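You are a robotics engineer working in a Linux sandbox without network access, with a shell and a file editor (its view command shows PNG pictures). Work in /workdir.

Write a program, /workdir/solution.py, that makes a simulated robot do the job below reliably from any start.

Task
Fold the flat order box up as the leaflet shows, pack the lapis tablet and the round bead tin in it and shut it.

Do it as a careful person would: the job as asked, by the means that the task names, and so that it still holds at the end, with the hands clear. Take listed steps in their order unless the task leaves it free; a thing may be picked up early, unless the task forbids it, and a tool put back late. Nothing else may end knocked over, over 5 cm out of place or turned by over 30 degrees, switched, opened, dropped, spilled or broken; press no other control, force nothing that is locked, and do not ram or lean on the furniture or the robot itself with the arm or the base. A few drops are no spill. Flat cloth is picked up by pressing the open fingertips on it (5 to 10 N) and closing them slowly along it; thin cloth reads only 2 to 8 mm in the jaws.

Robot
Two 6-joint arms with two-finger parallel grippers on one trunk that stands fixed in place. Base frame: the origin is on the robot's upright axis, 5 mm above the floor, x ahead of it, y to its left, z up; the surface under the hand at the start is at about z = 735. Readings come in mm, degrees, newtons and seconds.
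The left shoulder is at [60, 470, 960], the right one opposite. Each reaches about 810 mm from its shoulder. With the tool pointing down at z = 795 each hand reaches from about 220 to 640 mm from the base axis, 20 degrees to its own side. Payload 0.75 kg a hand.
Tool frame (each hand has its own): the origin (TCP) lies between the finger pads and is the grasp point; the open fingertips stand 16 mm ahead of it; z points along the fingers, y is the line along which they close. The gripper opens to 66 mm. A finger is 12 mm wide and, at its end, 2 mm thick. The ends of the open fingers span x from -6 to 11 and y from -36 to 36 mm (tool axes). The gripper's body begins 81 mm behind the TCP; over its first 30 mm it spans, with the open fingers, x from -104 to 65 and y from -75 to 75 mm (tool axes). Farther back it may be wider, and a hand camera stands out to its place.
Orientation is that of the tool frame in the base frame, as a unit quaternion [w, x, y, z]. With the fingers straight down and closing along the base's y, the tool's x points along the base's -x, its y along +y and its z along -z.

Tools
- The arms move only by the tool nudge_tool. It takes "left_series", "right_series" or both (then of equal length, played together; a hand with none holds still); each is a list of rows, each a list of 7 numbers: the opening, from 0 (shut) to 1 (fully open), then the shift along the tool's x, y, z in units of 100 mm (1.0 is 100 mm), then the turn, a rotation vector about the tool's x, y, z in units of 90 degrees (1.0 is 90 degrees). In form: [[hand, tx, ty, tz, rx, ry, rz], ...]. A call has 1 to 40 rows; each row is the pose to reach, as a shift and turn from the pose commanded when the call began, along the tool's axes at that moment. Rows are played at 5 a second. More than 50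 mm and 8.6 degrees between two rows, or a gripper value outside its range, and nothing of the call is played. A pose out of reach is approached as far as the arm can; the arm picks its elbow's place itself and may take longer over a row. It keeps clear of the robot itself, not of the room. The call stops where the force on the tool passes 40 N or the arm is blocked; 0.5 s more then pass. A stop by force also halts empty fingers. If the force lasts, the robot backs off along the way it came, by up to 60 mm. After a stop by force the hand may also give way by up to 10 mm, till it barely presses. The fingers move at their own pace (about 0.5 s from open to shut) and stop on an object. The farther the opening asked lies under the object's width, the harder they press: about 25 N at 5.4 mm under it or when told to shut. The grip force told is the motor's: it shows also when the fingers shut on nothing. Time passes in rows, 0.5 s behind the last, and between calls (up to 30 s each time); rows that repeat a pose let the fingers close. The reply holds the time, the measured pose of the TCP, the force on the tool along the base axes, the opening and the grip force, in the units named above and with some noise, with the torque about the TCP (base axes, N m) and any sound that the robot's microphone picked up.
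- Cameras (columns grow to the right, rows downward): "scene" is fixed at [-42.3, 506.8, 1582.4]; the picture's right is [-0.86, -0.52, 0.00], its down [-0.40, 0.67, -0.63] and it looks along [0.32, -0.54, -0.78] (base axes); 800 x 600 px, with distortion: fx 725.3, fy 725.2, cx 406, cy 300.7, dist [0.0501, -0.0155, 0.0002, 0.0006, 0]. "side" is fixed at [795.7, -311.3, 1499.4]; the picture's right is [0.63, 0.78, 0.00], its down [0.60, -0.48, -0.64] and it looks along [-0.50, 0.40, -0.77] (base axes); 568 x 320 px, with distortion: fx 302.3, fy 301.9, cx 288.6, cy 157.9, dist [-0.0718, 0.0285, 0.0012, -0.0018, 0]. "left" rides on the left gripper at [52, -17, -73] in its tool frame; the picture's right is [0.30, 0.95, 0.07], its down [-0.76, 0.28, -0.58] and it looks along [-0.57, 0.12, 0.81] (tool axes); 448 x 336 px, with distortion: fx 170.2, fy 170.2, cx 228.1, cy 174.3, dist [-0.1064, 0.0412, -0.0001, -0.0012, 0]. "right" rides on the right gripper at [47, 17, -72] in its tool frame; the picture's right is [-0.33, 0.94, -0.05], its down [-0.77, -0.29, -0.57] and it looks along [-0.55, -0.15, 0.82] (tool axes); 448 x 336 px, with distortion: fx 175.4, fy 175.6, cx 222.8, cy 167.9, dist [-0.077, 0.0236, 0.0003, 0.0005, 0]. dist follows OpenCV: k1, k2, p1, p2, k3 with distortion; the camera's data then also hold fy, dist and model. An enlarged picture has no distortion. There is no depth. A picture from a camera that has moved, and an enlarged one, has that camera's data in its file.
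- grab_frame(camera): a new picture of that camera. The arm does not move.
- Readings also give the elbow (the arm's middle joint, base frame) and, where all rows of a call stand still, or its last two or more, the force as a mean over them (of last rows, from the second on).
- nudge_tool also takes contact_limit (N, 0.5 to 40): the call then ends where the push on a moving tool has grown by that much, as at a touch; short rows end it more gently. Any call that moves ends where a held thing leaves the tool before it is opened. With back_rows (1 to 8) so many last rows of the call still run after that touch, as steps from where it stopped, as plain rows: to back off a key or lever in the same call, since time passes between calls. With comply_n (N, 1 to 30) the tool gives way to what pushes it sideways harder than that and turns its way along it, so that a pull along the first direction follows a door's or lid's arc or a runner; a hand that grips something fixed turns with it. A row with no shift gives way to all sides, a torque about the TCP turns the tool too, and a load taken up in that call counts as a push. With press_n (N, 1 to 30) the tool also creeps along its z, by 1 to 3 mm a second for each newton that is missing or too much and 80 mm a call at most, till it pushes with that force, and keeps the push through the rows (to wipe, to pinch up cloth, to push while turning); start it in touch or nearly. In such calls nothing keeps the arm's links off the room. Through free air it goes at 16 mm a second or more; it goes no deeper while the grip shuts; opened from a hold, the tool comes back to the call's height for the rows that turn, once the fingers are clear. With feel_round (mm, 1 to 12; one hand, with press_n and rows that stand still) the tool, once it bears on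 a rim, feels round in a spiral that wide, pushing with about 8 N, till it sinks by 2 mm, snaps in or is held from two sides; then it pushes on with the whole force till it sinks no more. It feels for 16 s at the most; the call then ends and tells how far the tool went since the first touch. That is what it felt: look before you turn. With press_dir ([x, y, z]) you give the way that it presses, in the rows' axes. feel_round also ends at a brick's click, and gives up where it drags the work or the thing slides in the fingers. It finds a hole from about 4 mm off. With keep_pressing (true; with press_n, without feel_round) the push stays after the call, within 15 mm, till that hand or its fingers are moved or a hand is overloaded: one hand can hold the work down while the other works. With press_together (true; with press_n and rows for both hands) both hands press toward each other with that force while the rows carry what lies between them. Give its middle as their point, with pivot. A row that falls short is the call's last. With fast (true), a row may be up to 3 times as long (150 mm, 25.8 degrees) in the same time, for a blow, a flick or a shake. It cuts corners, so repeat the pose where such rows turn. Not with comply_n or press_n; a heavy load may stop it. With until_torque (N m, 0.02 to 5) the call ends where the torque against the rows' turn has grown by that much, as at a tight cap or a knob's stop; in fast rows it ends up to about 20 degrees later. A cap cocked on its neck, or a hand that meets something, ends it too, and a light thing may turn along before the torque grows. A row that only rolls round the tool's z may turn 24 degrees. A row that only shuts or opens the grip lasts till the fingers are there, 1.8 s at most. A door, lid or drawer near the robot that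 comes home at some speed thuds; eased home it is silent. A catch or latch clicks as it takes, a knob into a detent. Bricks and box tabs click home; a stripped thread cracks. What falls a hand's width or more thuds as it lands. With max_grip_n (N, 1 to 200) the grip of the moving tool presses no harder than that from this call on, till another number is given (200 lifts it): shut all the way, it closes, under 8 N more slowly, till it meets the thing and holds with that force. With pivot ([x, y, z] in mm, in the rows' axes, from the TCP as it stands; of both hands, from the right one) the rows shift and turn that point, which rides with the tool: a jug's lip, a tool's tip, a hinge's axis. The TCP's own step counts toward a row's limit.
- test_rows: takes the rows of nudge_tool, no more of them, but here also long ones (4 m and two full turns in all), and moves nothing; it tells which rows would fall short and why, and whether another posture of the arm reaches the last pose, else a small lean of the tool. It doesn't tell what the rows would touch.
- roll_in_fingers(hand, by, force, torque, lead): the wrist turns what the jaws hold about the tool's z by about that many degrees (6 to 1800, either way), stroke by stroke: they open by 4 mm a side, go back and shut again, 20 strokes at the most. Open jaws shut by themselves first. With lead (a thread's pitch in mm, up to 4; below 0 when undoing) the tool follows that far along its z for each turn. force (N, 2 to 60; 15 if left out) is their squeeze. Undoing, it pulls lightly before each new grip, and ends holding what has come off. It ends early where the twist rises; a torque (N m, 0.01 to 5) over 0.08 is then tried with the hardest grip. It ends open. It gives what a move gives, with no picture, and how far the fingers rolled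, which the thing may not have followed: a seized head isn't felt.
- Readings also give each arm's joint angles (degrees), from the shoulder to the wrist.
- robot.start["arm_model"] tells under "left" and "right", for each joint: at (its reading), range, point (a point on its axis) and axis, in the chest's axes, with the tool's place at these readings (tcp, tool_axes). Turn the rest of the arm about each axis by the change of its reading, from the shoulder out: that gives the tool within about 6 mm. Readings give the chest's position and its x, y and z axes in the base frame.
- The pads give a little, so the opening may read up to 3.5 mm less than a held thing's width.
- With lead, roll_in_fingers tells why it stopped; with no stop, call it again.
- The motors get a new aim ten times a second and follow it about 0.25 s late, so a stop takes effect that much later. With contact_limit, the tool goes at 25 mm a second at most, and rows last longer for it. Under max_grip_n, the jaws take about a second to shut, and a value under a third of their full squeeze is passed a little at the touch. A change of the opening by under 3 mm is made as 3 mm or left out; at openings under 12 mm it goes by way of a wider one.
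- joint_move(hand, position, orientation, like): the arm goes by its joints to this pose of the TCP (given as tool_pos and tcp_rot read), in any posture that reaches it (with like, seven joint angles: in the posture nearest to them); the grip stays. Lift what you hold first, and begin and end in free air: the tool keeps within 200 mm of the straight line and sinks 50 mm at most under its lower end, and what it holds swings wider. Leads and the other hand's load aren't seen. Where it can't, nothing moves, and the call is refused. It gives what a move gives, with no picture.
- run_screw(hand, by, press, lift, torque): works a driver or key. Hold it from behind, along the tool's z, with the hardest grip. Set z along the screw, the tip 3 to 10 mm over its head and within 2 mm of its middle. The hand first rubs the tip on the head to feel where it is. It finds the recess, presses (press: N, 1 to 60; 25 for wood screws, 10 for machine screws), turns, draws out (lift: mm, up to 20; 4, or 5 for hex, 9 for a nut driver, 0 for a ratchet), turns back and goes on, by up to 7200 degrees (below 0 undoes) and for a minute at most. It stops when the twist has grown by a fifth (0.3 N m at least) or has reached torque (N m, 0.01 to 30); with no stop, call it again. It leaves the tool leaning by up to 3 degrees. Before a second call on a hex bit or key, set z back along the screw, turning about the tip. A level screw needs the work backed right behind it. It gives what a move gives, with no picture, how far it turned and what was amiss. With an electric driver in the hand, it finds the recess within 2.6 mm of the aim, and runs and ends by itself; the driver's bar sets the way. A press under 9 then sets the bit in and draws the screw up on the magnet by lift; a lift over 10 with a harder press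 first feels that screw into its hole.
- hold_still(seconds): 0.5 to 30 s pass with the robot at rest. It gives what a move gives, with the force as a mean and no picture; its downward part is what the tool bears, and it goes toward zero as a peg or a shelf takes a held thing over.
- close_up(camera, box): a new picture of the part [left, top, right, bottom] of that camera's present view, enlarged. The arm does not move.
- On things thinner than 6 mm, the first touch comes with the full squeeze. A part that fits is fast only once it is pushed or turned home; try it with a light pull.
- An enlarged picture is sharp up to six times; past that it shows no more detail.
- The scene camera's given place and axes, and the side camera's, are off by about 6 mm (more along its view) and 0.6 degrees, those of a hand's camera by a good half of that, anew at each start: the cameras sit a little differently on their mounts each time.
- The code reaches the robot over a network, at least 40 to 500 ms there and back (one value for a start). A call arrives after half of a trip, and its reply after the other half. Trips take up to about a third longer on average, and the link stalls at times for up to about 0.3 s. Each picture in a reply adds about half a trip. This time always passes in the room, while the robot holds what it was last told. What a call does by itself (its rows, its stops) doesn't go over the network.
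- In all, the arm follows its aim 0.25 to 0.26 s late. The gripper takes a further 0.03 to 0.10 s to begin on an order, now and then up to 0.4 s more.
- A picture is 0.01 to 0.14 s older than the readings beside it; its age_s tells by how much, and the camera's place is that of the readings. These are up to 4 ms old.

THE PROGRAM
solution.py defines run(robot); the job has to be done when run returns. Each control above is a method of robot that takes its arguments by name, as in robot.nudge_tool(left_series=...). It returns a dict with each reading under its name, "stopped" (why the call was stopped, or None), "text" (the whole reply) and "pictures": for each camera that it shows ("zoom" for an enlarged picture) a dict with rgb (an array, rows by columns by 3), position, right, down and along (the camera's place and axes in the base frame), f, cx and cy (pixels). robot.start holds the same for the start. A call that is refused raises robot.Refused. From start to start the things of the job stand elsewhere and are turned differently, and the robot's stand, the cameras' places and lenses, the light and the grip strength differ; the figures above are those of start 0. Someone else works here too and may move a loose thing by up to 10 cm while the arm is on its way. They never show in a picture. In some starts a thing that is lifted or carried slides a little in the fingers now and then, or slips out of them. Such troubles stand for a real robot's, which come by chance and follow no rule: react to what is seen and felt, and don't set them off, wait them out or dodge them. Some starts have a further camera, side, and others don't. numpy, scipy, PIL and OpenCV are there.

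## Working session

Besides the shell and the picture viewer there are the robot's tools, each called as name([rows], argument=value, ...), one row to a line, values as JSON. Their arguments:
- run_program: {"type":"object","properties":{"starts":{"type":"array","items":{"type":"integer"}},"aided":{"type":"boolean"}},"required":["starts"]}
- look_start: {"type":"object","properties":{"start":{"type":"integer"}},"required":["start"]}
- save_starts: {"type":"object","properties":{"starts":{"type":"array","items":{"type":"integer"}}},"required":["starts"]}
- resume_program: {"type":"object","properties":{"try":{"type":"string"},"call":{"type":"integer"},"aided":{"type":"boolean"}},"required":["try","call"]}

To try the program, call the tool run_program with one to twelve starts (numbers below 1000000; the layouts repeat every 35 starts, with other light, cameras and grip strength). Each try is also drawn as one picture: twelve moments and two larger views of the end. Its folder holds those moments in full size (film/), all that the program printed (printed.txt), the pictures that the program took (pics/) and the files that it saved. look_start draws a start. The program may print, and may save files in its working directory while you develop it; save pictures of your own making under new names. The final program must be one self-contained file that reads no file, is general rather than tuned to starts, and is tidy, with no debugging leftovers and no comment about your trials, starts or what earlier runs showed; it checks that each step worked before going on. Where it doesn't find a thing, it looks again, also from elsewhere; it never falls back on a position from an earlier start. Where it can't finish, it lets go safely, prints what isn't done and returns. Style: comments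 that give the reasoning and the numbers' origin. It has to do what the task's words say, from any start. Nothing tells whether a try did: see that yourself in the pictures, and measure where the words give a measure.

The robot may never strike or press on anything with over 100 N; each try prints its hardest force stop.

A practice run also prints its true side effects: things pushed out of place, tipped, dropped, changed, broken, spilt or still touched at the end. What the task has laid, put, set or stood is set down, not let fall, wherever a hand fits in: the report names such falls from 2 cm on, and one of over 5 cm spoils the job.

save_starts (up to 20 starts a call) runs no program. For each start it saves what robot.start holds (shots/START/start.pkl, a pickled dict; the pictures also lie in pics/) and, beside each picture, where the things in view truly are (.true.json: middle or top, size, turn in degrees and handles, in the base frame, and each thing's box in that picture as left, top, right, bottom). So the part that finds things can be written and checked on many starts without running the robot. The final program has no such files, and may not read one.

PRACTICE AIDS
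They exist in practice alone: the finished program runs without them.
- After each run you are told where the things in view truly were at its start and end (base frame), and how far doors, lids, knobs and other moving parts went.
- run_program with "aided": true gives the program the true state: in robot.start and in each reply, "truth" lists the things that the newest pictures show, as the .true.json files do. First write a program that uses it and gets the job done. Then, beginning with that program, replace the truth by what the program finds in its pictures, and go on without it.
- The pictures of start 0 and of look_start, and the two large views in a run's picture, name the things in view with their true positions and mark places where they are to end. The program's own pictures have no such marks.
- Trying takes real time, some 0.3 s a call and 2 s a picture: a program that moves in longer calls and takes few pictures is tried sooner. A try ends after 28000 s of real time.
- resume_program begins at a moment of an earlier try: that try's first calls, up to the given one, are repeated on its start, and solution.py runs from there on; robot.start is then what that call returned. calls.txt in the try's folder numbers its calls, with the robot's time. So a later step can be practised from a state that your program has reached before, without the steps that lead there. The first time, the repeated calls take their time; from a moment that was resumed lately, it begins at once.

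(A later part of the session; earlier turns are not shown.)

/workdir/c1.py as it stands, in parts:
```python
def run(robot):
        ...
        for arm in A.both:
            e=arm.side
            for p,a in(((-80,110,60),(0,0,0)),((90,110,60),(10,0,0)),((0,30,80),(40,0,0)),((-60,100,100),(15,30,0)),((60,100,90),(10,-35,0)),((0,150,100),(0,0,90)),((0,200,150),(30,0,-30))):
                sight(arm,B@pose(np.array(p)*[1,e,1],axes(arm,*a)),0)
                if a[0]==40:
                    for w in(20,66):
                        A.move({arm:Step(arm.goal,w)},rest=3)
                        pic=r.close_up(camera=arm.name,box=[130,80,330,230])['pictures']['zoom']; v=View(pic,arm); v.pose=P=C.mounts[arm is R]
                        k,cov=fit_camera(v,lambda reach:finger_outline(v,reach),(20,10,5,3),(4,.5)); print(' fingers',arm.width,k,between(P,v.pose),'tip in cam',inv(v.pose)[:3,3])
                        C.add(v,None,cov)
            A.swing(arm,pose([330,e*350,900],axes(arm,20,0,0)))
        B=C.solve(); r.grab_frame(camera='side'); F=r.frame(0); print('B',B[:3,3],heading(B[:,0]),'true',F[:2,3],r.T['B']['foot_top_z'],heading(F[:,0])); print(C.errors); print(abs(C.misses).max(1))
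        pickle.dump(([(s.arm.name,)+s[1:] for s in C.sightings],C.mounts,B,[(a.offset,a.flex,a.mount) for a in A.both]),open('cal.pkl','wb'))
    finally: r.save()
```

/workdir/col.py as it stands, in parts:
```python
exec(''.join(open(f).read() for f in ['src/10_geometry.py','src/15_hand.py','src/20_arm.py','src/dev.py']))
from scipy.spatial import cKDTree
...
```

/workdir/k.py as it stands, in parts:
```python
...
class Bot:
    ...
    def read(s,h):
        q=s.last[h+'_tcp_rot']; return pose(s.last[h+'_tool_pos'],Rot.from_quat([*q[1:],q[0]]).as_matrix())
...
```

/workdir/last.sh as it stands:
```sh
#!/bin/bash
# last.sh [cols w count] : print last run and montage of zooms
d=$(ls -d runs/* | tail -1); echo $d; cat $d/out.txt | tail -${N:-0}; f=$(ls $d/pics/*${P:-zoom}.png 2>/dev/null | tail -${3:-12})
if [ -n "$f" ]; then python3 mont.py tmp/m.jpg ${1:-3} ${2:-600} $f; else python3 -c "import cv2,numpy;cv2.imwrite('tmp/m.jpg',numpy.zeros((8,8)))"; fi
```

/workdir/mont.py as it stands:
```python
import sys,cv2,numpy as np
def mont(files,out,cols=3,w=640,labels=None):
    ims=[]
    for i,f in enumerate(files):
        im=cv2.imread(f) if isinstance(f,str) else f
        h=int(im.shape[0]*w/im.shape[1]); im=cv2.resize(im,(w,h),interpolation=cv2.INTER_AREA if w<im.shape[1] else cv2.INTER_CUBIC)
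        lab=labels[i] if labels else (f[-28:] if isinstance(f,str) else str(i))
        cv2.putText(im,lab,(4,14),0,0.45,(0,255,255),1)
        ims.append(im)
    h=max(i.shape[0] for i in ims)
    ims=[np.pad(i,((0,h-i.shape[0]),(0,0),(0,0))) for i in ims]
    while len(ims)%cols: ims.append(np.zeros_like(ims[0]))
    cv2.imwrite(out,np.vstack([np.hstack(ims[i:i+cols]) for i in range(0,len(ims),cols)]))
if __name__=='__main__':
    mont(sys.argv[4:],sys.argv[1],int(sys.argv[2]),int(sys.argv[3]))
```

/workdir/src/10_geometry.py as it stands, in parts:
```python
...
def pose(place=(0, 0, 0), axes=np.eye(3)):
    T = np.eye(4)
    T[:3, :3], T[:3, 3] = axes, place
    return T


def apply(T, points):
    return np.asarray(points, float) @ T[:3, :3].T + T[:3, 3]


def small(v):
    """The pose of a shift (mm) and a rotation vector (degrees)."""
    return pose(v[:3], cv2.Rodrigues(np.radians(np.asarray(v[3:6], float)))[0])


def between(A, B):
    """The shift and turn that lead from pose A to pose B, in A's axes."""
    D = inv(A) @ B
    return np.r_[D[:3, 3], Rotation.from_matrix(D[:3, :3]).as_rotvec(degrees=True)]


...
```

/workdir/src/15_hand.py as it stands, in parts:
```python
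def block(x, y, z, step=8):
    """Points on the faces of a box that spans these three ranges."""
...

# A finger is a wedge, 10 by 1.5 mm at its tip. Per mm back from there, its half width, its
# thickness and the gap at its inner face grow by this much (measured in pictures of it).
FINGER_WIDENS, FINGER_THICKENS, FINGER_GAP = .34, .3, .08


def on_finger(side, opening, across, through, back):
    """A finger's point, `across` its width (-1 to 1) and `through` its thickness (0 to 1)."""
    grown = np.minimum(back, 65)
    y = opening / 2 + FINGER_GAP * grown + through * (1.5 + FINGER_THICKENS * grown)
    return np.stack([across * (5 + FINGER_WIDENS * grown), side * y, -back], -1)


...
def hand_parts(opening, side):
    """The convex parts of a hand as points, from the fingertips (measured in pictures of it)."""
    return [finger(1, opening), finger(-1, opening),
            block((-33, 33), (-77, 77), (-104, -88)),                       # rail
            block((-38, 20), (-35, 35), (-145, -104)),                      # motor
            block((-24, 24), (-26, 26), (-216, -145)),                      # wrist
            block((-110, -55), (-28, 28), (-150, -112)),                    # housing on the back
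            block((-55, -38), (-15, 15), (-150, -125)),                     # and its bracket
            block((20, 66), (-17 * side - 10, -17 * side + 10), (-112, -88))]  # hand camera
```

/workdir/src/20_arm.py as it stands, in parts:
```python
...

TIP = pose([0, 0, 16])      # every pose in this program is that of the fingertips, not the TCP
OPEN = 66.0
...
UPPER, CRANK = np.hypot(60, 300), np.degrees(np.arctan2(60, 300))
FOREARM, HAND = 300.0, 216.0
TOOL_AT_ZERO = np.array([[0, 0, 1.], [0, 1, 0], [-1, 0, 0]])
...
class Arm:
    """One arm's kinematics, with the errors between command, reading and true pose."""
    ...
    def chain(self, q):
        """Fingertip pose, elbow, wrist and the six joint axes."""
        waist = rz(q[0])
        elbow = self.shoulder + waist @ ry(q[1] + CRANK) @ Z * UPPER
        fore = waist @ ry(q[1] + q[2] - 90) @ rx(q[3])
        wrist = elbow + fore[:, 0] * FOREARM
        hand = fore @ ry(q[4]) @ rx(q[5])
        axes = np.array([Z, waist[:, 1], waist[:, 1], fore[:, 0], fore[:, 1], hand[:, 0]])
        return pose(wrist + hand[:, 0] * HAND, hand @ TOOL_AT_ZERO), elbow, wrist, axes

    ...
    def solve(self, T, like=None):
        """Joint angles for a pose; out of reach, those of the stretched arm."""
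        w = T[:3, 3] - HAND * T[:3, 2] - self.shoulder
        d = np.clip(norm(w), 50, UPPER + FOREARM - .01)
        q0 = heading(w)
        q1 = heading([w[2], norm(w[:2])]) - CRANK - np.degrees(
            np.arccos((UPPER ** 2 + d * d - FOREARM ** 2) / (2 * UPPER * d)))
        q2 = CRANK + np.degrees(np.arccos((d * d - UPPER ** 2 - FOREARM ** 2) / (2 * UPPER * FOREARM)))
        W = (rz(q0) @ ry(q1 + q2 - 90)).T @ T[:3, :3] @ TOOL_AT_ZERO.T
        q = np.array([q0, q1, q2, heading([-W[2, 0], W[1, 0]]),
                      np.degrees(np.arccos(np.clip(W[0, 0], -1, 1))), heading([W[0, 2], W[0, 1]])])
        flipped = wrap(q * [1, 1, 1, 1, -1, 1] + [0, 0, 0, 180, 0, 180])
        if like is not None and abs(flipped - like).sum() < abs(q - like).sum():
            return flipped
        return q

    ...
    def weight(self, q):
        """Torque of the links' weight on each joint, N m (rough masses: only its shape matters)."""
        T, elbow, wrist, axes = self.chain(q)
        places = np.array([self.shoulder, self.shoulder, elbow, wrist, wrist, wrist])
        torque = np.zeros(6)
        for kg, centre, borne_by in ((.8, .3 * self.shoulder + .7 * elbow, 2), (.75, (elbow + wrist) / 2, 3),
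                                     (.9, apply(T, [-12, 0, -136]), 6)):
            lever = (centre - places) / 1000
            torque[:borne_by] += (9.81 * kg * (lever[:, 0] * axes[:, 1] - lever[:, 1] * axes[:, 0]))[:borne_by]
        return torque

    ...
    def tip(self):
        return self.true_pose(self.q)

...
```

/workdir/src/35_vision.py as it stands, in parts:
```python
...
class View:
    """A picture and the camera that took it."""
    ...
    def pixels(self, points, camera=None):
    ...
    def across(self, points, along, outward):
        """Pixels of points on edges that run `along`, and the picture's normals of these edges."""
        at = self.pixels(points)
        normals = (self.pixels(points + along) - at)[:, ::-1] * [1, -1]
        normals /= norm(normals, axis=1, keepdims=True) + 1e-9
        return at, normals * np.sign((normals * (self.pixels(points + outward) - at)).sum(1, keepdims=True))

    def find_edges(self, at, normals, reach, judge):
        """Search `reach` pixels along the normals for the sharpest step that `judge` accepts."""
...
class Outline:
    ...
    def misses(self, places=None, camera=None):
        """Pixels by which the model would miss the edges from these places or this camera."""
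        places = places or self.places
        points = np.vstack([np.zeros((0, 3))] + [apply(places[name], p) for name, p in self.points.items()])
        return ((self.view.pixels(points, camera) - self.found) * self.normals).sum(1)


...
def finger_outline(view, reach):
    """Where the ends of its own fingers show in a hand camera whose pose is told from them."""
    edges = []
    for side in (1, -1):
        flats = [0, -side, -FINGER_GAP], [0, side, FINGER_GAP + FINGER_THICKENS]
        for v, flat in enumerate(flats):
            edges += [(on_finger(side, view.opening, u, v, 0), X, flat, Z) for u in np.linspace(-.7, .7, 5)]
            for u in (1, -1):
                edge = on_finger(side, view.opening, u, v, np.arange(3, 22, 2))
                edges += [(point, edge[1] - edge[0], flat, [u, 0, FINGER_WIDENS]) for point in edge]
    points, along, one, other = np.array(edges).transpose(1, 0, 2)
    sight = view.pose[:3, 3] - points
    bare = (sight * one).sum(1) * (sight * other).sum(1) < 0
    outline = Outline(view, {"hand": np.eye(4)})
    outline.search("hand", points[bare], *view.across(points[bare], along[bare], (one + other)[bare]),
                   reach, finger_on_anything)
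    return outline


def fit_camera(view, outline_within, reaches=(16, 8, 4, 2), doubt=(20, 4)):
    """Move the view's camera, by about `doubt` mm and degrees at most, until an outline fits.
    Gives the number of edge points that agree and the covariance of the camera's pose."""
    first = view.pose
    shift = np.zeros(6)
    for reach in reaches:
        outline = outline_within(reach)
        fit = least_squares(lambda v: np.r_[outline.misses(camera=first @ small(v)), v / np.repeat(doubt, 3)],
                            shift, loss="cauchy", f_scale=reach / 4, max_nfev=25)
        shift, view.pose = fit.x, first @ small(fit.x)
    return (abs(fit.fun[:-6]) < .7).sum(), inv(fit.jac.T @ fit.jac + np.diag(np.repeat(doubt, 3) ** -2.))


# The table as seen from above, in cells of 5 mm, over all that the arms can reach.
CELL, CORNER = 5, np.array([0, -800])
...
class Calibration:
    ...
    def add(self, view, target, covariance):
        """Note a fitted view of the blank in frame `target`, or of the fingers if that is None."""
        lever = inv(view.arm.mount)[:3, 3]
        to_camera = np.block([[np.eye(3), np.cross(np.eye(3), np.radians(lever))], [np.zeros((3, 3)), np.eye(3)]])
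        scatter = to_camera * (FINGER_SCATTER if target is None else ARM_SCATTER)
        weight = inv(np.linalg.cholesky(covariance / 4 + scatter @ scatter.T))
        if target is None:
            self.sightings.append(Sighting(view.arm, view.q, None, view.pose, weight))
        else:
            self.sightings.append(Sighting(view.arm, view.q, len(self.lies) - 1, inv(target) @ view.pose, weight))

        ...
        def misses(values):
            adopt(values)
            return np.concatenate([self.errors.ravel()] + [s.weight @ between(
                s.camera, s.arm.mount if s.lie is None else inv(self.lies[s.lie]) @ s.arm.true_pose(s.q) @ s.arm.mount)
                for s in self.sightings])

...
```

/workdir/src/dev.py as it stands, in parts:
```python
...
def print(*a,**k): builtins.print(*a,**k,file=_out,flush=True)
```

View /workdir/start0/pics/000_scene.png

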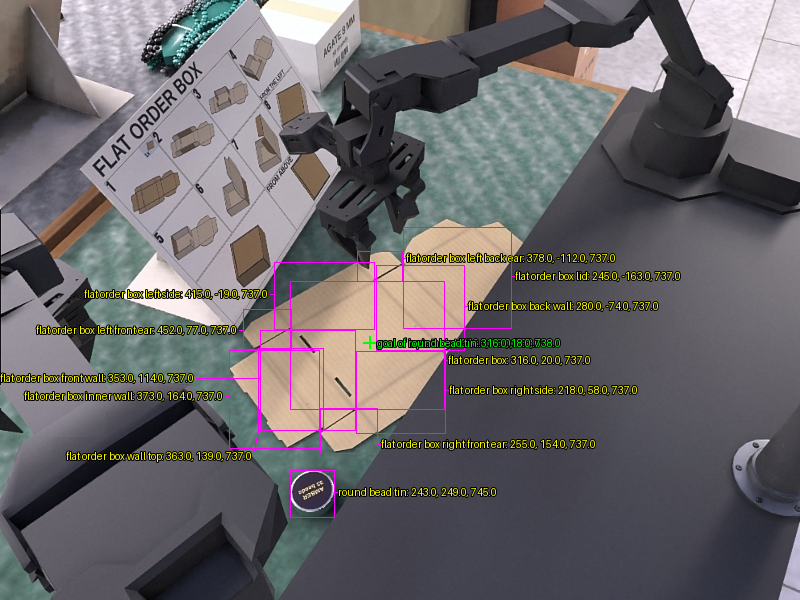

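View /workdir/start0/pics/000_right.png

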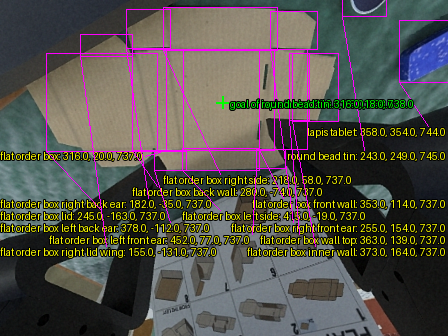

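```bash
cd /workdir && ls tmp runs shots/7 shots/7/pics; nproc; free -g; python3 -c "import mujoco" ; pip list 2>/dev/null | head -40; cat shots/7/pics/*scene*.true.json | head -c 5000
```

```text
runs:
002_start0
003_start1
004_start7
005_start1
006_start7
007_start7
008_start7
009_start7
010_start7
011_start7
012_start7
013_start7
014_start7
015_start7
016_start7
017_start7
018_start7
019_start7
020_start7
021_start7
022_start7
023_start7
024_start7

shots/7:
pics
start.pkl

shots/7/pics:
000_left.json
000_left.png
000_left.true.json
000_right.json
000_right.png
000_right.true.json
000_scene.json
000_scene.png
000_scene.true.json
000_side.json
000_side.png
000_side.true.json

tmp:
cal7.pkl
m.jpg
m.png
rect.png
2
               total        used        free      shared  buff/cache   available
Mem:               3           0           3           0           0           3
Swap:              0           0           0
{"time_s": 0.0, "things": [{"name": "flat order box", "centre": [391.0, -75.0, 736.0], "size": [163.0, 153.0, 3.0], "yaw": 173.0, "tilt": 0, "foot_top_z": [734.0, 737.0], "box": [404, 263, 579, 406]}, {"name": "lapis tablet", "centre": [486.0, 283.0, 742.0], "size": [77.0, 49.0, 16.0], "yaw": 86.0, "tilt": 0, "foot_top_z": [734.0, 750.0], "box": [193, 389, 230, 435]}, {"name": "flat order box inside", "top": [390.0, -76.0, 737.0], "size": [136.0, 116.0], "yaw": 173.0}, {"name": "round bead tin", "centre": [370.0, 200.0, 743.0], "size": [56.0, 56.0, 18.0], "yaw": 9.0, "tilt": 0, "foot_top_z": [734.0, 752.0], "box": [279, 429, 332, 483]}, {"name": "flat order box inner wall", "centre": [410.0, 79.0, 736.0], "handles": [[412.0, 95.0, 736.0]], "moves": "turns", "axis": [0.99, -0.13, 0.0], "pivot": [407.0, 56.0, 736.0], "now": 0.0, "shut_open": [90.0, 0.0], "box":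 [333, 325, 427, 438]}, {"name": "flat order box wall top", "centre": [407.0, 52.0, 736.0], "moves": "turns", "axis": [0.99, -0.13, 0.0], "pivot": [406.0, 49.0, 736.0], "now": -0.0, "shut_open": [90.0, 0.0], "box": [366, 323, 432, 423]}, {"name": "flat order box front wall", "centre": [403.0, 25.0, 736.0], "moves": "turns", "axis": [0.99, -0.13, 0.0], "pivot": [400.0, 1.0, 736.0], "now": -0.0, "shut_open": [90.0, 0.0], "box": [368, 307, 469, 424]}, {"name": "flat order box right front ear", "centre": [299.0, 40.0, 736.0], "handles": [[306.0, 62.0, 736.0]], "moves": "turns", "axis": [0.99, -0.13, 0.0], "pivot": [294.0, 11.0, 736.0], "now": -0.0, "shut_open": [90.0, 0.0], "box": [427, 405, 492, 451]}, {"name": "flat order box right back ear", "centre": [273.0, -161.0, 736.0], "handles": [[275.0, -182.0, 736.0]], "moves": "turns", "axis": [-0.99, 0.13, 0.0], "pivot": [276.0, -134.0, 736.0], "now": 0.0, "shut_open": [90.0, 0.0], "box": [578, 336, 632, 382]}, {"name": "flat order box back wall", "centre": [378.0, -175.0, 736.0], "moves": "turns", "axis": [-0.99, 0.13, 0.0], "pivot": [381.0, -151.0, 736.0], "now": -0.0, "shut_open": [90.0, 0.0], "box": [506, 249, 611, 352]}, {"name": "flat order box right side", "centre": [286.0, -61.0, 736.0], "moves": "turns", "axis": [0.13, 0.99, 0.0], "pivot": [310.0, -64.0, 736.0], "now": -0.0, "shut_open": [90.0, 0.0], "box": [471, 353, 600, 437]}, {"name": "flat order box left front ear", "centre": [508.0, 14.0, 736.0], "handles": [[501.0, 37.0, 736.0]], "moves": "turns", "axis": [0.99, -0.13, 0.0], "pivot": [505.0, -16.0, 736.0], "now": -0.0, "shut_open": [90.0, 0.0], "box": [351, 281, 405, 323]}, {"name": "flat order box right lid wing", "centre": [271.0, -260.0, 736.0], "handles": [[256.0, -270.0, 736.0]], "moves": "turns", "axis": [0.13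, 0.99, 0.0], "pivot": [289.0, -260.0, 736.0], "now": 0.0, "shut_open": [90.0, 0.0], "box": [612, 292, 708, 343]}, {"name": "flat order box lid", "centre": [366.0, -269.0, 736.0], "moves": "turns", "axis": [-0.99, 0.13, 0.0], "pivot": [375.0, -198.0, 736.0], "now": 0.0, "shut_open": [90.0, 0.0], "box": [539, 214, 701, 334]}, {"name": "flat order box left back ear", "centre": [483.0, -187.0, 736.0], "handles": [[470.0, -207.0, 736.0]], "moves": "turns", "axis": [-0.99, 0.13, 0.0], "pivot": [487.0, -161.0, 736.0], "now": 0.0, "shut_open": [90.0, 0.0], "box": [486, 231, 537, 262]}, {"name": "flat order box left side", "centre": [495.0, -88.0, 736.0], "moves": "turns", "axis": [-0.13, -0.99, 0.0], "pivot": [471.0, -85.0, 736.0], "now": -0.0, "shut_open": [90.0, 0.0], "box": [388, 240, 504, 306]}]}
```

```bash
cd /workdir && cat > tf1.py <<'EOF'
import pickle,glob,sys
exec(''.join(open(f).read() for f in sorted(glob.glob('src/[123]*.py'))))
np.set_printoptions(precision=2,suppress=True,linewidth=200)
ims=[]
for s in (1,2,3,4,5,6):
    st=pickle.load(open(f'shots/{s}/start.pkl','rb'))
    for h in('left','right'):
        a=Arm(h,st); v=View(st['pictures'][h]); v.pose=inv(a.read)@v.pose; v.opening=a.width
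        K=4; im=cv2.resize(st['pictures'][h]['rgb'],None,fx=K,fy=K,interpolation=cv2.INTER_CUBIC)[:,:,::-1].copy()
        im=(255*(im/255.)**.6).astype(np.uint8)
        for side in(1,-1):
            for u in(1,-1):
                for t in(0,1):
                    p=(v.pixels(on_finger(side,a.width,u,t,np.arange(0,30,2.)))+.5)*K-.5
                    for q in p: cv2.circle(im,tuple(int(x) for x in q),1,(0,0,255) if t==0 else (0,255,255),-1)
        c=(v.pixels(np.zeros((1,3)))[0]*K).astype(int)
        ims.append(im[c[1]-200:c[1]+250,c[0]-400:c[0]+400])
        print(s,h,v.pose[:3,3],a.width)
cv2.imwrite('tmp/m.jpg',np.vstack([np.hstack(ims[i:i+2]) for i in range(0,6,2)]))
EOF
python3 tf1.py
```

```text
1 left [ 55.62 -18.46 -88.75] 66.0
1 right [ 54.13   9.69 -84.93] 66.0
2 left [ 57.95 -16.07 -88.94] 66.0
2 right [ 50.54  10.06 -86.02] 66.0
3 left [ 56.6  -15.99 -88.52] 66.1
3 right [ 51.91  17.53 -86.83] 66.1
4 left [ 47.9  -12.25 -86.07] 65.9
4 right [ 52.78  17.68 -87.86] 65.9
5 left [ 53.98  -9.63 -87.99] 66.1
5 right [ 50.55  19.56 -85.04] 66.1
6 left [ 51.15 -18.28 -84.42] 66.0
6 right [ 49.18   8.38 -85.36] 66.0
```

View /workdir/tmp/m.jpg

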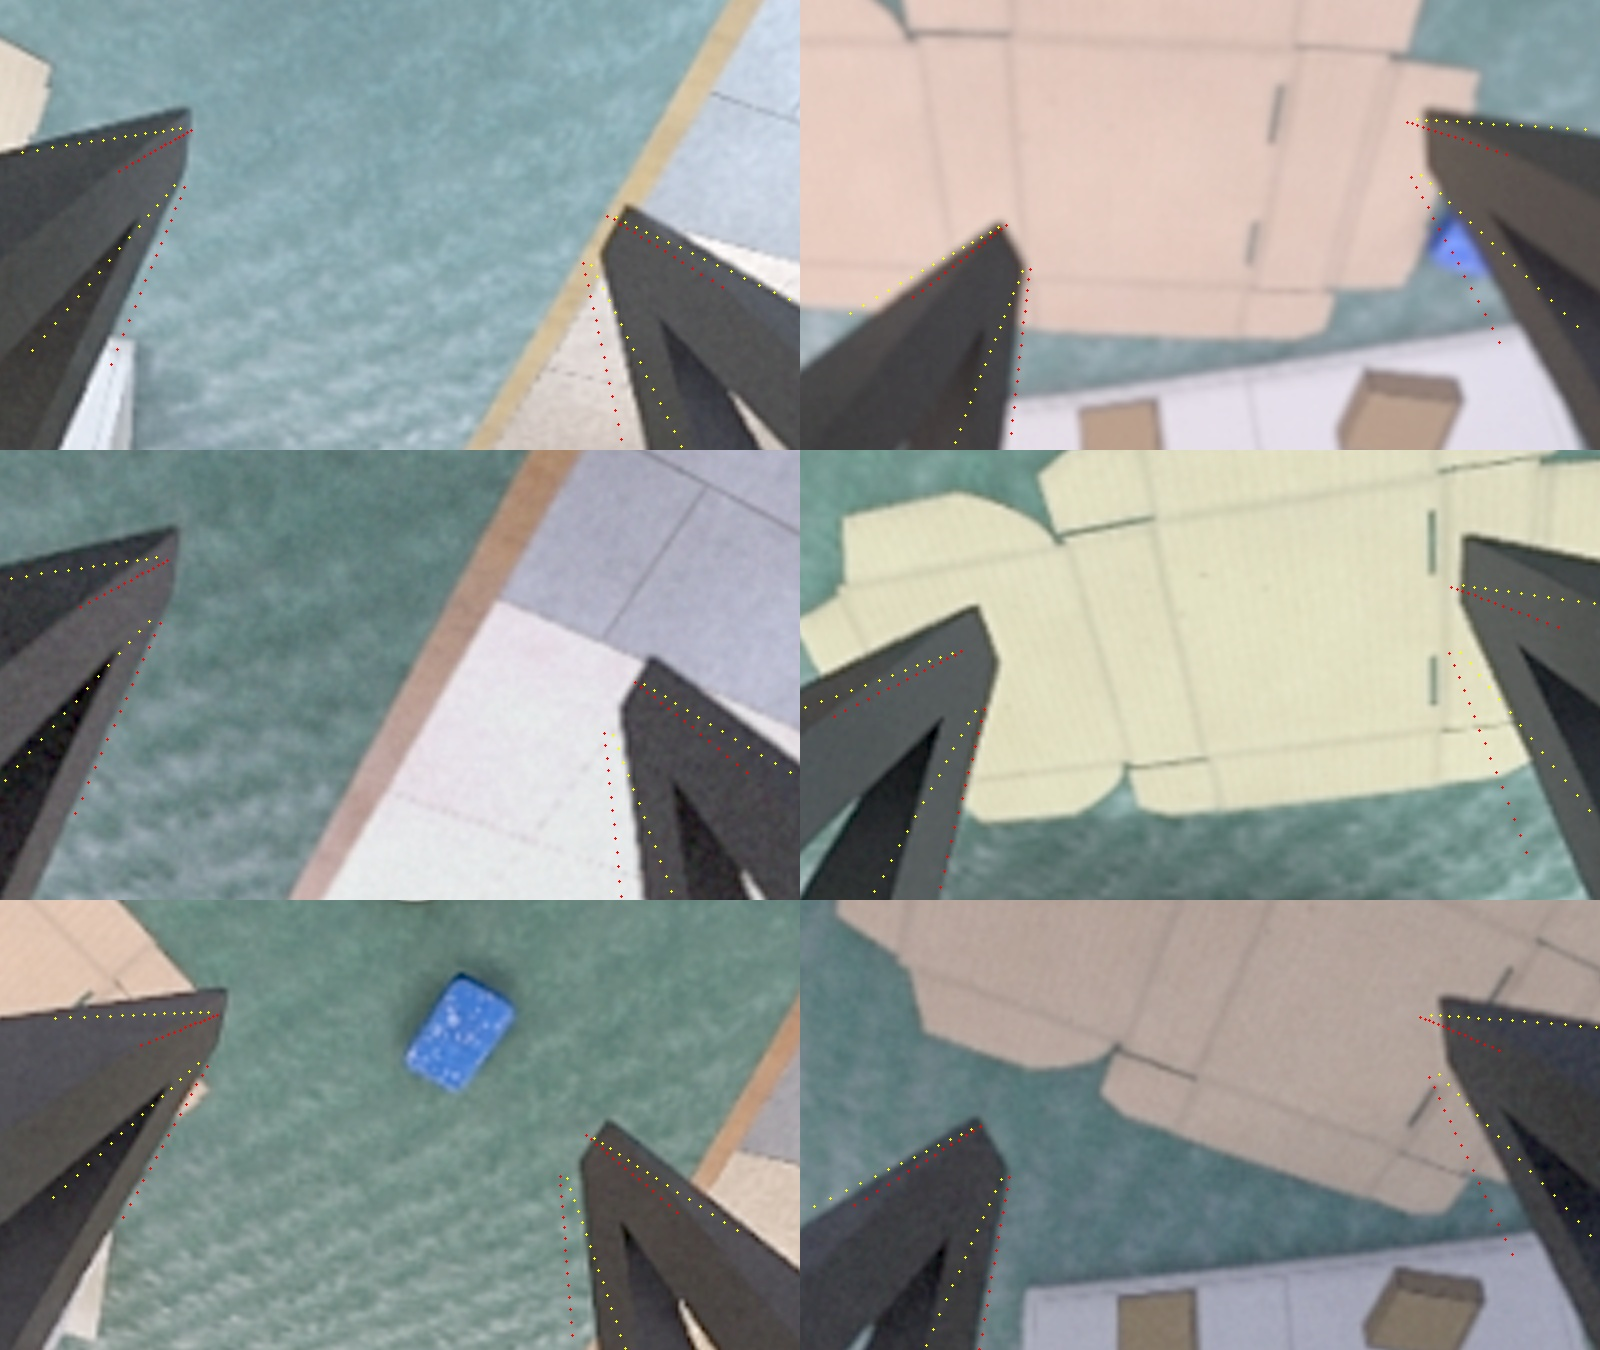

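```bash
cd /workdir && cat > tf2.py <<'EOF'
import pickle,glob,sys
exec(''.join(open(f).read() for f in sorted(glob.glob('src/[123]*.py'))))
np.set_printoptions(precision=2,suppress=True,linewidth=200)
# shape: xc, hw, taper+, taper-, z0, y0, th0, gap, thick
S=np.array([3,5,.3,.38,0,0,1.5,.08,.3])
def onf(S,side,opening,u,t,b):
    u,t,b,side=np.broadcast_arrays(u,t,b,side)
    x=S[0]+u*(S[1]+np.where(u>0,S[2],S[3])*b)
    y=opening/2+S[5]+S[7]*b+t*(S[6]+S[8]*b)
    return np.stack([x,side*y,S[4]-b],-1)
def outl(view,S,reach):
    E=[]
    for side in(1,-1):
        flats=[0,-side,-S[7]],[0,side,S[7]+S[8]]
        for v,flat in enumerate(flats):
            E+=[((side,u,v,0),X,flat,Z) for u in np.linspace(-.6,.6,5)]
            for u in(1,-1):
                d=onf(S,side,66,u,v,2.)-onf(S,side,66,u,v,0.)
                E+=[((side,u,v,b),d,flat,[u,0,S[2] if u>0 else S[3]]) for b in np.arange(3,26,2)]
    par=np.array([e[0] for e in E],float); along,one,other=(np.array([e[i] for e in E],float) for i in(1,2,3))
    P=onf(S,par[:,0],view.opening,*par[:,1:].T); sight=view.pose[:3,3]-P
    bare=(sight*one).sum(1)*(sight*other).sum(1)<0
    at,n=view.across(P[bare],along[bare],(one+other)[bare])
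    f,g=view.find_edges(at,n,reach,finger_on_anything)
    return par[bare][g],f[g],n[g]
V=[]
for s in range(20):
    st=pickle.load(open(f'shots/{s}/start.pkl','rb'))
    for h in('left','right'):
        a=Arm(h,st); v=View(st['pictures'][h]); v.pose=v.p0=inv(a.read)@v.pose; v.opening=a.width; V.append(v)
D=np.zeros((len(V),6)); sig=np.repeat([3,.3],3)
from scipy.sparse import lil_matrix
for reach in(14,8,5,3,2,2):
    O=[outl(v,S,reach) for v in V]
    W=[np.ones(len(o[0])) for o in O]
    for it in range(3):
        def one(i,S,d):
            v=V[i]; par,f,n=O[i]
            return ((v.pixels(onf(S,par[:,0],v.opening,*par[:,1:].T),v.p0@small(d))-f)*n).sum(1)
        def res(x):
            return np.concatenate([np.r_[one(i,x[:9],x[9+6*i:15+6*i])*W[i]/.4,x[9+6*i:15+6*i]/sig] for i in range(len(V))])
        sp=lil_matrix((sum(len(w)+6 for w in W),9+6*len(V)),dtype=int); r=0
        for i,w in enumerate(W): sp[r:r+len(w)+6,:9]=1; sp[r:r+len(w)+6,9+6*i:15+6*i]=1; r+=len(w)+6
        fit=least_squares(res,np.r_[S,D.ravel()],jac_sparsity=sp,x_scale='jac',max_nfev=20)
        S=fit.x[:9]; D=fit.x[9:].reshape(-1,6)
        R=[one(i,S,D[i]) for i in range(len(V))]; W=[1/np.sqrt(1+(r/(reach/6))**2) for r in R]
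    for v,d in zip(V,D): v.pose=v.p0@small(d)
    print(reach,S,np.median(abs(np.concatenate(R))),D.mean(0),D.std(0))
for i,(d,r) in enumerate(zip(D,R)): print(i//2,d,len(r),(abs(r)<.7).sum(),np.median(abs(r)).round(2))
EOF
time python3 tf2.py
```

```text
14 [ 15.93   3.38   0.23   0.4  -21.48  -8.16   4.34   0.11   0.33] 0.1866457424774845 [-0.1   0.61  0.4  -0.01  0.13  0.01] [3.36 1.27 3.09 0.53 0.81 0.57]
8 [ 11.58   4.02   0.2    0.34 -12.91  -5.03   2.45   0.09   0.31] 0.1151110583080861 [-0.22  0.34  0.22 -0.    0.13 -0.06] [2.26 1.88 3.45 0.23 0.29 0.37]
5 [ 10.2    4.23   0.2    0.35 -10.22  -4.03   2.22   0.09   0.33] 0.10467583651363793 [-0.18  0.24  0.15  0.    0.09 -0.05] [1.97 1.89 3.55 0.21 0.19 0.35]
3 [ 10.21   4.24   0.2    0.35 -10.23  -4.03   2.1    0.09   0.34] 0.08775796784791616 [-0.13  0.25  0.16  0.    0.06 -0.05] [1.97 1.91 3.53 0.19 0.13 0.32]
2 [ 10.19   4.25   0.2    0.35 -10.18  -4.01   2.04   0.09   0.34] 0.08081421226356995 [-0.11  0.25  0.16  0.    0.05 -0.05] [1.97 1.92 3.54 0.16 0.1  0.28]
2 [ 10.34   4.23   0.2    0.35 -10.47  -4.11   2.03   0.09   0.33] 0.07723796580000673 [-0.09  0.26  0.17 -0.    0.04 -0.03] [1.99 1.93 3.51 0.14 0.09 0.23]
0 [ 0.44  1.67  4.46  0.05  0.07 -0.53] 58 58 0.12
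0 [-2.16  0.58 -3.13 -0.26  0.04 -0.1 ] 57 54 0.08
1 [ 1.98 -0.36  2.9   0.2  -0.04 -0.33] 58 58 0.07
1 [-2.38 -1.78  2.42  0.19 -0.06  0.12] 57 56 0.11
2 [ 0.92  1.2  -0.45  0.11  0.16 -0.04] 58 58 0.07
2 [-3.48  2.9  -3.2   0.05 -0.08  0.14] 58 58 0.04
3 [ 0.81  0.39  1.31 -0.03 -0.01 -0.24] 58 58 0.05
3 [-4.11 -0.99  2.03  0.14 -0.14  0.21] 58 58 0.08
4 [-0.57  3.92 -3.4  -0.2   0.14  0.15] 58 58 0.09
4 [-3.34  2.52  3.74 -0.08  0.05 -0.1 ] 58 58 0.06
5 [ 1.64  5.    3.79 -0.05  0.21 -0.35] 58 57 0.06
5 [-2.21 -0.66  4.87  0.03 -0.05  0.37] 47 47 0.11
6 [ 3.46 -2.15 -0.98 -0.01  0.04  0.27] 58 58 0.05
6 [-1.87 -1.59 -4.88 -0.05 -0.03  0.12] 58 58 0.08
7 [ 2.39 -3.26 -4.35 -0.06  0.08  0.12] 58 57 0.05
7 [ 2.17  2.74 -7.22 -0.08  0.2  -0.08] 58 58 0.06
8 [-1.21  1.    2.36 -0.15  0.06  0.16] 58 58 0.07
8 [-0.28 -2.68 -0.76  0.17  0.11  0.18] 58 58 0.09
9 [ 2.85  1.45 -2.57  0.07  0.16 -0.29] 58 58 0.09
9 [-1.09  1.6   0.79 -0.28  0.09 -0.21] 58 58 0.08
10 [ 2.25  1.06  2.78 -0.18  0.13  0.11] 55 54 0.13
10 [-1.53  0.53 -4.49 -0.2   0.01  0.09] 58 56 0.08
11 [-0.02  1.34 -1.32 -0.05  0.15 -0.32] 57 52 0.1
11 [-2.51  1.83 -1.03  0.08 -0.12 -0.07] 58 58 0.06
12 [-0.85  0.84  1.72 -0.04 -0.02 -0.15] 57 57 0.08
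12 [ 0.43  1.   -3.03 -0.11  0.13  0.13] 57 57 0.08
13 [ 1.99 -0.05  1.24  0.11 -0.04  0.02] 58 57 0.06
13 [ 0.07  0.04 -1.52  0.09  0.01  0.3 ] 58 58 0.08
14 [ 1.91 -1.21  1.54 -0.18  0.03  0.38] 58 58 0.09
14 [-1.45  1.15  1.92  0.04 -0.04 -0.16] 58 58 0.09
15 [-0.05 -2.08  4.32  0.15  0.1   0.21] 58 58 0.09
15 [-4.15  2.02  1.12  0.17 -0.1   0.24] 58 58 0.08
16 [-1.82 -0.56 -7.03  0.21  0.08 -0.1 ] 55 54 0.16
16 [ 0.94 -1.95  4.33  0.11  0.08 -0.36] 58 58 0.09
17 [ 1.77 -2.09 -2.43  0.12  0.21 -0.44] 52 48 0.09
17 [ 0.07 -0.41 -2.62  0.04  0.   -0.03] 51 48 0.12
18 [ 2.69 -4.39  8.63  0.18 -0.05 -0.21] 58 57 0.04
18 [ 0.73  0.07  5.5   0.02  0.04 -0.04] 58 58 0.09
19 [ 1.01  1.3  -1.51 -0.18  0.17 -0.19] 56 52 0.14
19 [ 0.84  0.34  1.12 -0.18 -0.02  0.02] 52 48 0.09
real	0m20.424s
user	0m20.447s
sys	0m0.132s
```

```bash
cd /workdir && sed -i 's|y=opening/2+S\[5\]+|y=opening/2+0*S[5]+|' tf2.py && python3 tf2.py | head -6
```

```text
14 [ 4.14  4.55  0.21  0.38 -0.03  0.    5.42  0.11  0.32] 0.17005362411189076 [-0.28 -0.05 -0.07  0.01  0.1   0.03] [1.85 1.93 3.96 0.37 0.6  0.64]
8 [4.24 4.64 0.21 0.35 0.38 0.   3.81 0.1  0.31] 0.12464858138228663 [-0.18 -0.08 -0.08  0.01  0.05  0.01] [1.92 2.2  4.01 0.25 0.44 0.66]
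5 [4.41 4.77 0.2  0.35 0.46 0.   2.78 0.09 0.34] 0.09811946645814873 [-0.14 -0.1  -0.08  0.02  0.03  0.  ] [1.89 2.21 3.96 0.22 0.31 0.62]
3 [4.43 4.81 0.2  0.34 0.47 0.   2.51 0.09 0.34] 0.08759853899721255 [-0.17 -0.1  -0.08  0.02  0.03 -0.01] [1.89 2.19 3.93 0.19 0.19 0.52]
2 [4.42 4.83 0.21 0.35 0.41 0.   2.35 0.09 0.33] 0.0807887692691575 [-0.17 -0.1  -0.08  0.01  0.04 -0.03] [1.87 2.21 3.93 0.13 0.08 0.28]
2 [4.44 4.85 0.2  0.35 0.38 0.   2.22 0.09 0.34] 0.07700995673706239 [-0.17 -0.1  -0.08  0.01  0.03 -0.03] [1.86 2.24 3.94 0.13 0.07 0.22]
```

```bash
cd /workdir && python3 - <<'EOF'
import re
def sub(f,a,b):
    s=open(f).read(); assert a in s,(f,a); open(f,'w').write(s.replace(a,b))
sub('src/15_hand.py','''# A finger is a wedge, 10 by 1.5 mm at its tip. Per mm back from there, its half width, its
# thickness and the gap at its inner face grow by this much (measured in pictures of it).
FINGER_WIDENS, FINGER_THICKENS, FINGER_GAP = .34, .3, .08
''','''# A finger is a wedge, 9.7 by 2 mm at its tip. Per mm back from there, its half width, its
# thickness and the gap at its inner face grow by this much, and its middle drifts by this much
# along the tool's x (measured in pictures of it).
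FINGER_WIDENS, FINGER_THICKENS, FINGER_GAP, FINGER_DRIFT = .275, .34, .09, -.075
''')
sub('src/15_hand.py','''through * (1.5 + FINGER_THICKENS * grown)
    return np.stack([across * (5 + FINGER_WIDENS * grown), side * y, -back], -1)''','''through * (2 + FINGER_THICKENS * grown)
    return np.stack([across * (4.85 + FINGER_WIDENS * grown) + FINGER_DRIFT * grown, side * y, -back], -1)''')
sub('src/15_hand.py','block((-33, 33)','block((-37, 29)'); sub('src/15_hand.py','block((-38, 20)','block((-42, 16)'); sub('src/15_hand.py','block((-24, 24)','block((-28, 20)')
sub('src/15_hand.py','block((-110, -55)','block((-114, -59)'); sub('src/15_hand.py','block((-55, -38)','block((-59, -42)'); sub('src/15_hand.py','block((20, 66)','block((16, 62)')
sub('src/20_arm.py','''TIP = pose([0, 0, 16])      # every''','''TIP = pose([4, 0, 16])      # every''')
sub('src/20_arm.py','FOREARM, HAND = 300.0, 216.0','FOREARM, HAND = 300.0, 200.0')
sub('src/20_arm.py','hand @ TOOL_AT_ZERO), elbow','hand @ TOOL_AT_ZERO) @ TIP, elbow')
sub('src/20_arm.py','w = T[:3, 3] - HAND * T[:3, 2] - self.shoulder','w = apply(T, -TIP[:3, 3] - HAND * Z) - self.shoulder')
sub('src/20_arm.py','[-12, 0, -136]','[-16, 0, -136]')
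sub('src/35_vision.py','[u, 0, FINGER_WIDENS]','[u, 0, FINGER_WIDENS + u * FINGER_DRIFT]')
s=open('src/35_vision.py').read()
a=s.index('    first = view.pose\n'); b=s.index('# The table as seen from above')
s=s[:a]+'''    first = view.pose
    shift = np.zeros(6)
    for reach in reaches:
        outline = outline_within(reach)
        shift, covariance = robust_fit(lambda v: outline.misses(camera=first @ small(v)) * 4 / reach,
                                       np.repeat(doubt, 3), shift)
        view.pose = first @ small(shift)
    return (abs(outline.misses()) < .7).sum(), covariance


'''+s[b:]
s=s.replace('covariance / 4 + scatter','covariance + scatter')
open('src/35_vision.py','w').write(s)
open('src/10_geometry.py','a').write('''def robust_fit(misses, doubt, values, rounds=4):
    """Least squares in which a miss beyond 1 counts less and less, and each value is expected
    within its `doubt` of zero. Gives the values and their covariance."""
    for _ in range(rounds):
        now = misses(values)
        slopes = np.array([misses(values + step) - now for step in np.diag(doubt) / 1000]) * 1000
        weighted = slopes / (1 + now ** 2)
        covariance = inv(weighted @ slopes.T + np.eye(len(doubt)))
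        values = values - doubt * (covariance @ (weighted @ now + values / doubt))
    return values, covariance * np.outer(doubt, doubt)


''')
EOF
cat > tf3.py <<'EOF'
import pickle,glob,sys,time
exec(''.join(open(f).read() for f in sorted(glob.glob('src/[123]*.py'))))
np.set_printoptions(precision=2,suppress=True,linewidth=200)
D=[]
for s in range(20):
    st=pickle.load(open(f'shots/{s}/start.pkl','rb'))
    for h in('left','right'):
        a=Arm(h,st); v=View(st['pictures'][h]); v.pose=P=inv(a.read)@v.pose; v.opening=a.width
        k,cov=fit_camera(v,lambda reach:finger_outline(v,reach),(14,8,4,2),(3,.35)); D.append(np.r_[between(P,v.pose),k])
D=np.array(D); print(D.mean(0),D.std(0),D[:,6],np.sqrt(np.diag(cov)))
EOF
python3 tf3.py; sed -i 's/(20,10,5,3),(4,.5)/(30,16,8,4),(3,.35)/' c1.py; cat src/[123]*.py src/dev.py c1.py > solution.py
```

```text
[-0.15  0.64 -0.06  0.06  0.03 -0.02 48.42] [1.9  2.24 3.93 0.11 0.07 0.22 3.07] [50. 45. 50. 48. 50. 50. 50. 50. 50. 49. 50. 36. 50. 50. 48. 50. 50. 50. 50. 50. 47. 46. 45. 50. 50. 50. 49. 50. 50. 50. 50. 50. 46. 50. 50. 41. 50. 50. 46. 41.] [0.61 0.46 0.21 0.29 0.32 0.1 ]
```

run_program(starts=[7], aided=true)

```text
start 7: the program ran to its end; ended at 61 s after 53 calls; force stops 0; side effects: none; picture: runs/025_start7/film.png
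truly, at the start (base frame, mm): flat order box middle [391.0, -75.0, 736.0], turned 173.0 degrees; lapis tablet middle [486.0, 283.0, 742.0], turned 86.0 degrees; flat order box inside top [390.0, -76.0, 737.0], turned 173.0 degrees; round bead tin middle [370.0, 200.0, 743.0], turned 9.0 degrees; flat order box inner wall middle [410.0, 79.0, 736.0], turned to 0.0 degrees (shut 90.0, open 0.0); flat order box wall top middle [407.0, 52.0, 736.0], turned to -0.0 degrees (shut 90.0, open 0.0); flat order box front wall middle [403.0, 25.0, 736.0], turned to -0.0 degrees (shut 90.0, open 0.0); flat order box right front ear middle [299.0, 40.0, 736.0], turned to -0.0 degrees (shut 90.0, open 0.0); flat order box right back ear middle [273.0, -161.0, 736.0], turned to 0.0 degrees (shut 90.0, open 0.0); flat order box back wall middle [378.0, -175.0, 736.0], turned to -0.0 degrees (shut 90.0, open 0.0); flat order box right side middle [286.0, -61.0, 736.0], turned to -0.0 degrees (shut 90.0, open 0.0); flat order box left front ear middle [508.0, 14.0, 736.0], turned to -0.0 degrees (shut 90.0, open 0.0); flat order box right lid wing middle [271.0, -260.0, 736.0], turned to 0.0 degrees (shut 90.0, open 0.0); flat order box lid middle [366.0, -269.0, 736.0], turned to 0.0 degrees (shut 90.0, open 0.0); flat order box left back ear middle [483.0, -187.0, 736.0], turned to 0.0 degrees (shut 90.0, open 0.0); flat order box left side middle [495.0, -88.0, 736.0], turned to -0.0 degrees (shut 90.0, open 0.0)
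truly, at the end (base frame, mm): flat order box middle [391.0, -75.0, 736.0], turned 173.0 degrees; lapis tablet middle [486.0, 283.0, 742.0], turned 86.0 degrees; flat order box inside top [390.0, -76.0, 737.0], turned 173.0 degrees; round bead tin middle [370.0, 200.0, 743.0], turned 9.0 degrees; flat order box lid flap middle [354.0, -360.0, 736.0], turned to 0.0 degrees (shut 90.0, open 0.0); flat order box lid middle [366.0, -269.0, 736.0], turned to 0.0 degrees (shut 90.0, open 0.0); flat order box right lid wing middle [271.0, -260.0, 736.0], turned to 0.0 degrees (shut 90.0, open 0.0); flat order box left lid wing middle [460.0, -284.0, 736.0], turned to 0.0 degrees (shut 90.0, open 0.0); flat order box back wall middle [378.0, -175.0, 736.0], turned to -0.0 degrees (shut 90.0, open 0.0); flat order box right back ear middle [273.0, -161.0, 736.0], turned to 0.0 degrees (shut 90.0, open 0.0); flat order box left back ear middle [483.0, -187.0, 736.0], turned to 0.0 degrees (shut 90.0, open 0.0); flat order box inner wall middle [410.0, 79.0, 736.0], turned to 0.0 degrees (shut 90.0, open 0.0); flat order box right side middle [286.0, -61.0, 736.0], turned to -0.0 degrees (shut 90.0, open 0.0); flat order box wall top middle [407.0, 52.0, 736.0], turned to -0.0 degrees (shut 90.0, open 0.0); flat order box left side middle [495.0, -88.0, 736.0], turned to -0.0 degrees (shut 90.0, open 0.0); flat order box right front ear middle [299.0, 40.0, 736.0], turned to -0.0 degrees (shut 90.0, open 0.0)
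truly, parts that move: flat order box inner wall turns from 90 (shut) to 0 (open) degrees: 0 at the start, 0 to 0 on the way, 0 at the end; flat order box wall top turns from 90 (shut) to 0 (open) degrees: -0 at the start, -0 to -0 on the way, -0 at the end; flat order box front wall turns from 90 (shut) to 0 (open) degrees: -0 at the start, -0 to -0 on the way, -0 at the end; flat order box right front ear turns from 90 (shut) to 0 (open) degrees: -0 at the start, -0 to -0 on the way, -0 at the end; flat order box right back ear turns from 90 (shut) to 0 (open) degrees: 0 at the start, 0 to 0 on the way, 0 at the end; flat order box back wall turns from 90 (shut) to 0 (open) degrees: -0 at the start, -0 to -0 on the way, -0 at the end; flat order box right side turns from 90 (shut) to 0 (open) degrees: -0 at the start, -0 to -0 on the way, -0 at the end; flat order box left front ear turns from 90 (shut) to 0 (open) degrees: -0 at the start, -0 to -0 on the way, -0 at the end
```

```bash
cd /workdir && N=60 bash last.sh 2 450 4
```

```text
runs/025_start7
4 left [-18.4  -2.5 105.9  -9.9  73.8  74. ] 256 [-23.6  -8.3 -12.1   3.5   1.7  -1.5] [1.  0.8 0.7 0.1 0.1 0.1]
6 right [ 18.5  -2.6 106.    9.9  73.9 -74.1] 239 [13.8 -3.5 -2.4 -0.9 -0.3  0.8] [1.  0.5 0.2 0.1 0.1 0.1]
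8 left [-37.3   3.1  94.4 -18.   79.4  -3.6] 223 [-3.6 -4.3 -4.1  0.2  0.3  0.6] [0.8 1.5 0.6 0.2 0.1 0. ]
10 right [36.6  4.3 95.3 14.1 79.3  4.4] 268 [ 5.8  4.3  2.7 -0.2 -0.2  0.4] [0.7 1.  0.3 0.1 0.1 0.1]
12 left [-11.  -20.9 146.8 -40.1  28.9  92.2] 76 [-17.1  -8.1  20.7  -0.9   1.3   0.6] [5.7 2.3 4.1 0.3 0.7 0.4]
14 right [ 12.  -20.5 147.3  37.1  30.2 -91. ] 194 [ 3.6 -2.6 -5.6  0.1 -0.2 -0.4] [0.6 0.3 0.2 0.1 0.1 0.1]
B [387.7 -76.7 731.1] -6.888395542810332 B[391, -75, 736] -7 t0 
16 left [-57.9  39.7  78.1  -3.   60.4  39.9] 198 [ 3.3  5.1 -0.9  0.2  0.1 -0. ] [0.2 0.3 0.1 0.  0.  0. ]
18 left [-42.7  67.1  25.3 -11.1  80.   55.8] 98 [-1.9  4.7 -3.6  0.4  0.5 -0.1] [0.9 0.9 0.4 0.2 0.3 0.3]
20 left [-46.8  45.1  74.2 -49.7  40.3  81.9] 90 [ 3.   2.3 -1.   0.2 -0.1 -0.1] [1.4 0.3 0.7 0.1 0.2 0.1]
 fingers 20.2 48 [ 0.4 -3.1 -4.5  0.1 -0.   0.1] tip in cam [ -1.7 -10.4  99.5]
 fingers 65.8 45 [ 0.3 -3.  -4.9  0.1  0.1  0.1] tip in cam [ -1.7 -10.5  99.8]
26 left [-44.7  50.9  55.3 -33.5  86.1  54. ] 176 [ 1.8  5.8 -1.9  0.3 -0.  -0.1] [0.3 0.4 0.1 0.1 0.1 0.1]
28 left [-54.3  39.3  81.6  32.9  30.   20.2] 98 [2.1 2.5 0.4 0.4 0.6 0.3] [1.2 1.8 0.5 0.4 0.3 0.3]
30 left [-47.7  41.4  66.7  -3.1  69.8 -39.6] 67 [-2.7 -2.  -3.  -1.2  0.2  0.2] [1.5 3.5 0.6 0.9 0.4 0.3]
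32 left [-31.5  32.2  78.9 -34.7  72.2 106.7] 179 [ 2.2  0.9 -1.2 -0.1 -0.2  0.1] [0.5 0.3 0.2 0.1 0.1 0.1]
35 right [ 51.8  21.2 112.1  -0.6  46.6 -31.1] 154 [-0.1  0.   0.7  0.2 -0.2 -0.1] [0.3 0.4 0.3 0.1 0.1 0.1]
37 right [ 31.2  34.1  89.1   9.6  51.  -58. ] 107 [-0.6  0.7  0.2 -0.2 -0.  -0.1] [0.6 0.6 0.5 0.1 0.1 0.1]
39 right [  36.8   25.8  111.5   67.7   31.2 -104. ] 128 [-0.6  2.2  0.8 -0.1  0.3  0.1] [1.  0.4 0.8 0.1 0.2 0.1]
 fingers 19.8 45 [ 4.5  2.8 -6.9  0.  -0.   0. ] tip in cam [ -6.9 -13.7 107.2]
 fingers 65.6 46 [ 4.4  3.2 -8.7  0.   0.2 -0. ] tip in cam [ -7.2 -14.1 108.9]
45 right [ 34.1  27.1 100.4  33.1  69.3 -62. ] 140 [ 0.   1.3 -0.7  0.3  0.1 -0.1] [0.5 0.9 0.4 0.1 0.1 0.1]
47 right [ 47.3  21.3 115.2 -61.1  25.2  14.1] 98 [ 0.   0.4  0.7 -0.2 -0.4 -0.4] [1.1 2.2 0.8 0.4 0.2 0.2]
49 right [ 38.2  19.1 106.1  -0.9  54.7  45. ] 94 [-0.3  2.   0.7  0.  -0.   0.3] [0.6 1.  0.3 0.2 0.1 0.1]
51 right [  16.3   10.6  113.9   33.3   64.2 -114.7] 193 [-0.2  1.4 -0.6  0.   0.2  0. ] [0.7 0.3 0.3 0.1 0.1 0.1]
B [387.6 -73.4 731.9] -6.871803042797123 true [390.6 -74.6] [734.0, 737.0] -7.223252950412131
[[-0.4  0.7 -0.6  1.6  1.  -1.  -0.  -0.9  0.6 -0.3  0.1 -0.1 -0.  -1.  -1.2  0.1  0.5  0.2]
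 [ 0.   0.   0.3  0.4 -0.5 -0.1  0.  -0.1  0.1 -0.  -0.3  0.6  1.4  1.  -2.2 -0.2  0.7  0.1]]
[2.3 0.9 1.5 1.5 2.4 1.9 4.1 1.7 0.7 0.5 2.8 0.9 1.9 1.5 0.7 0.8 1.9 0.2 0.5 1.2 1.3 0.9]
```

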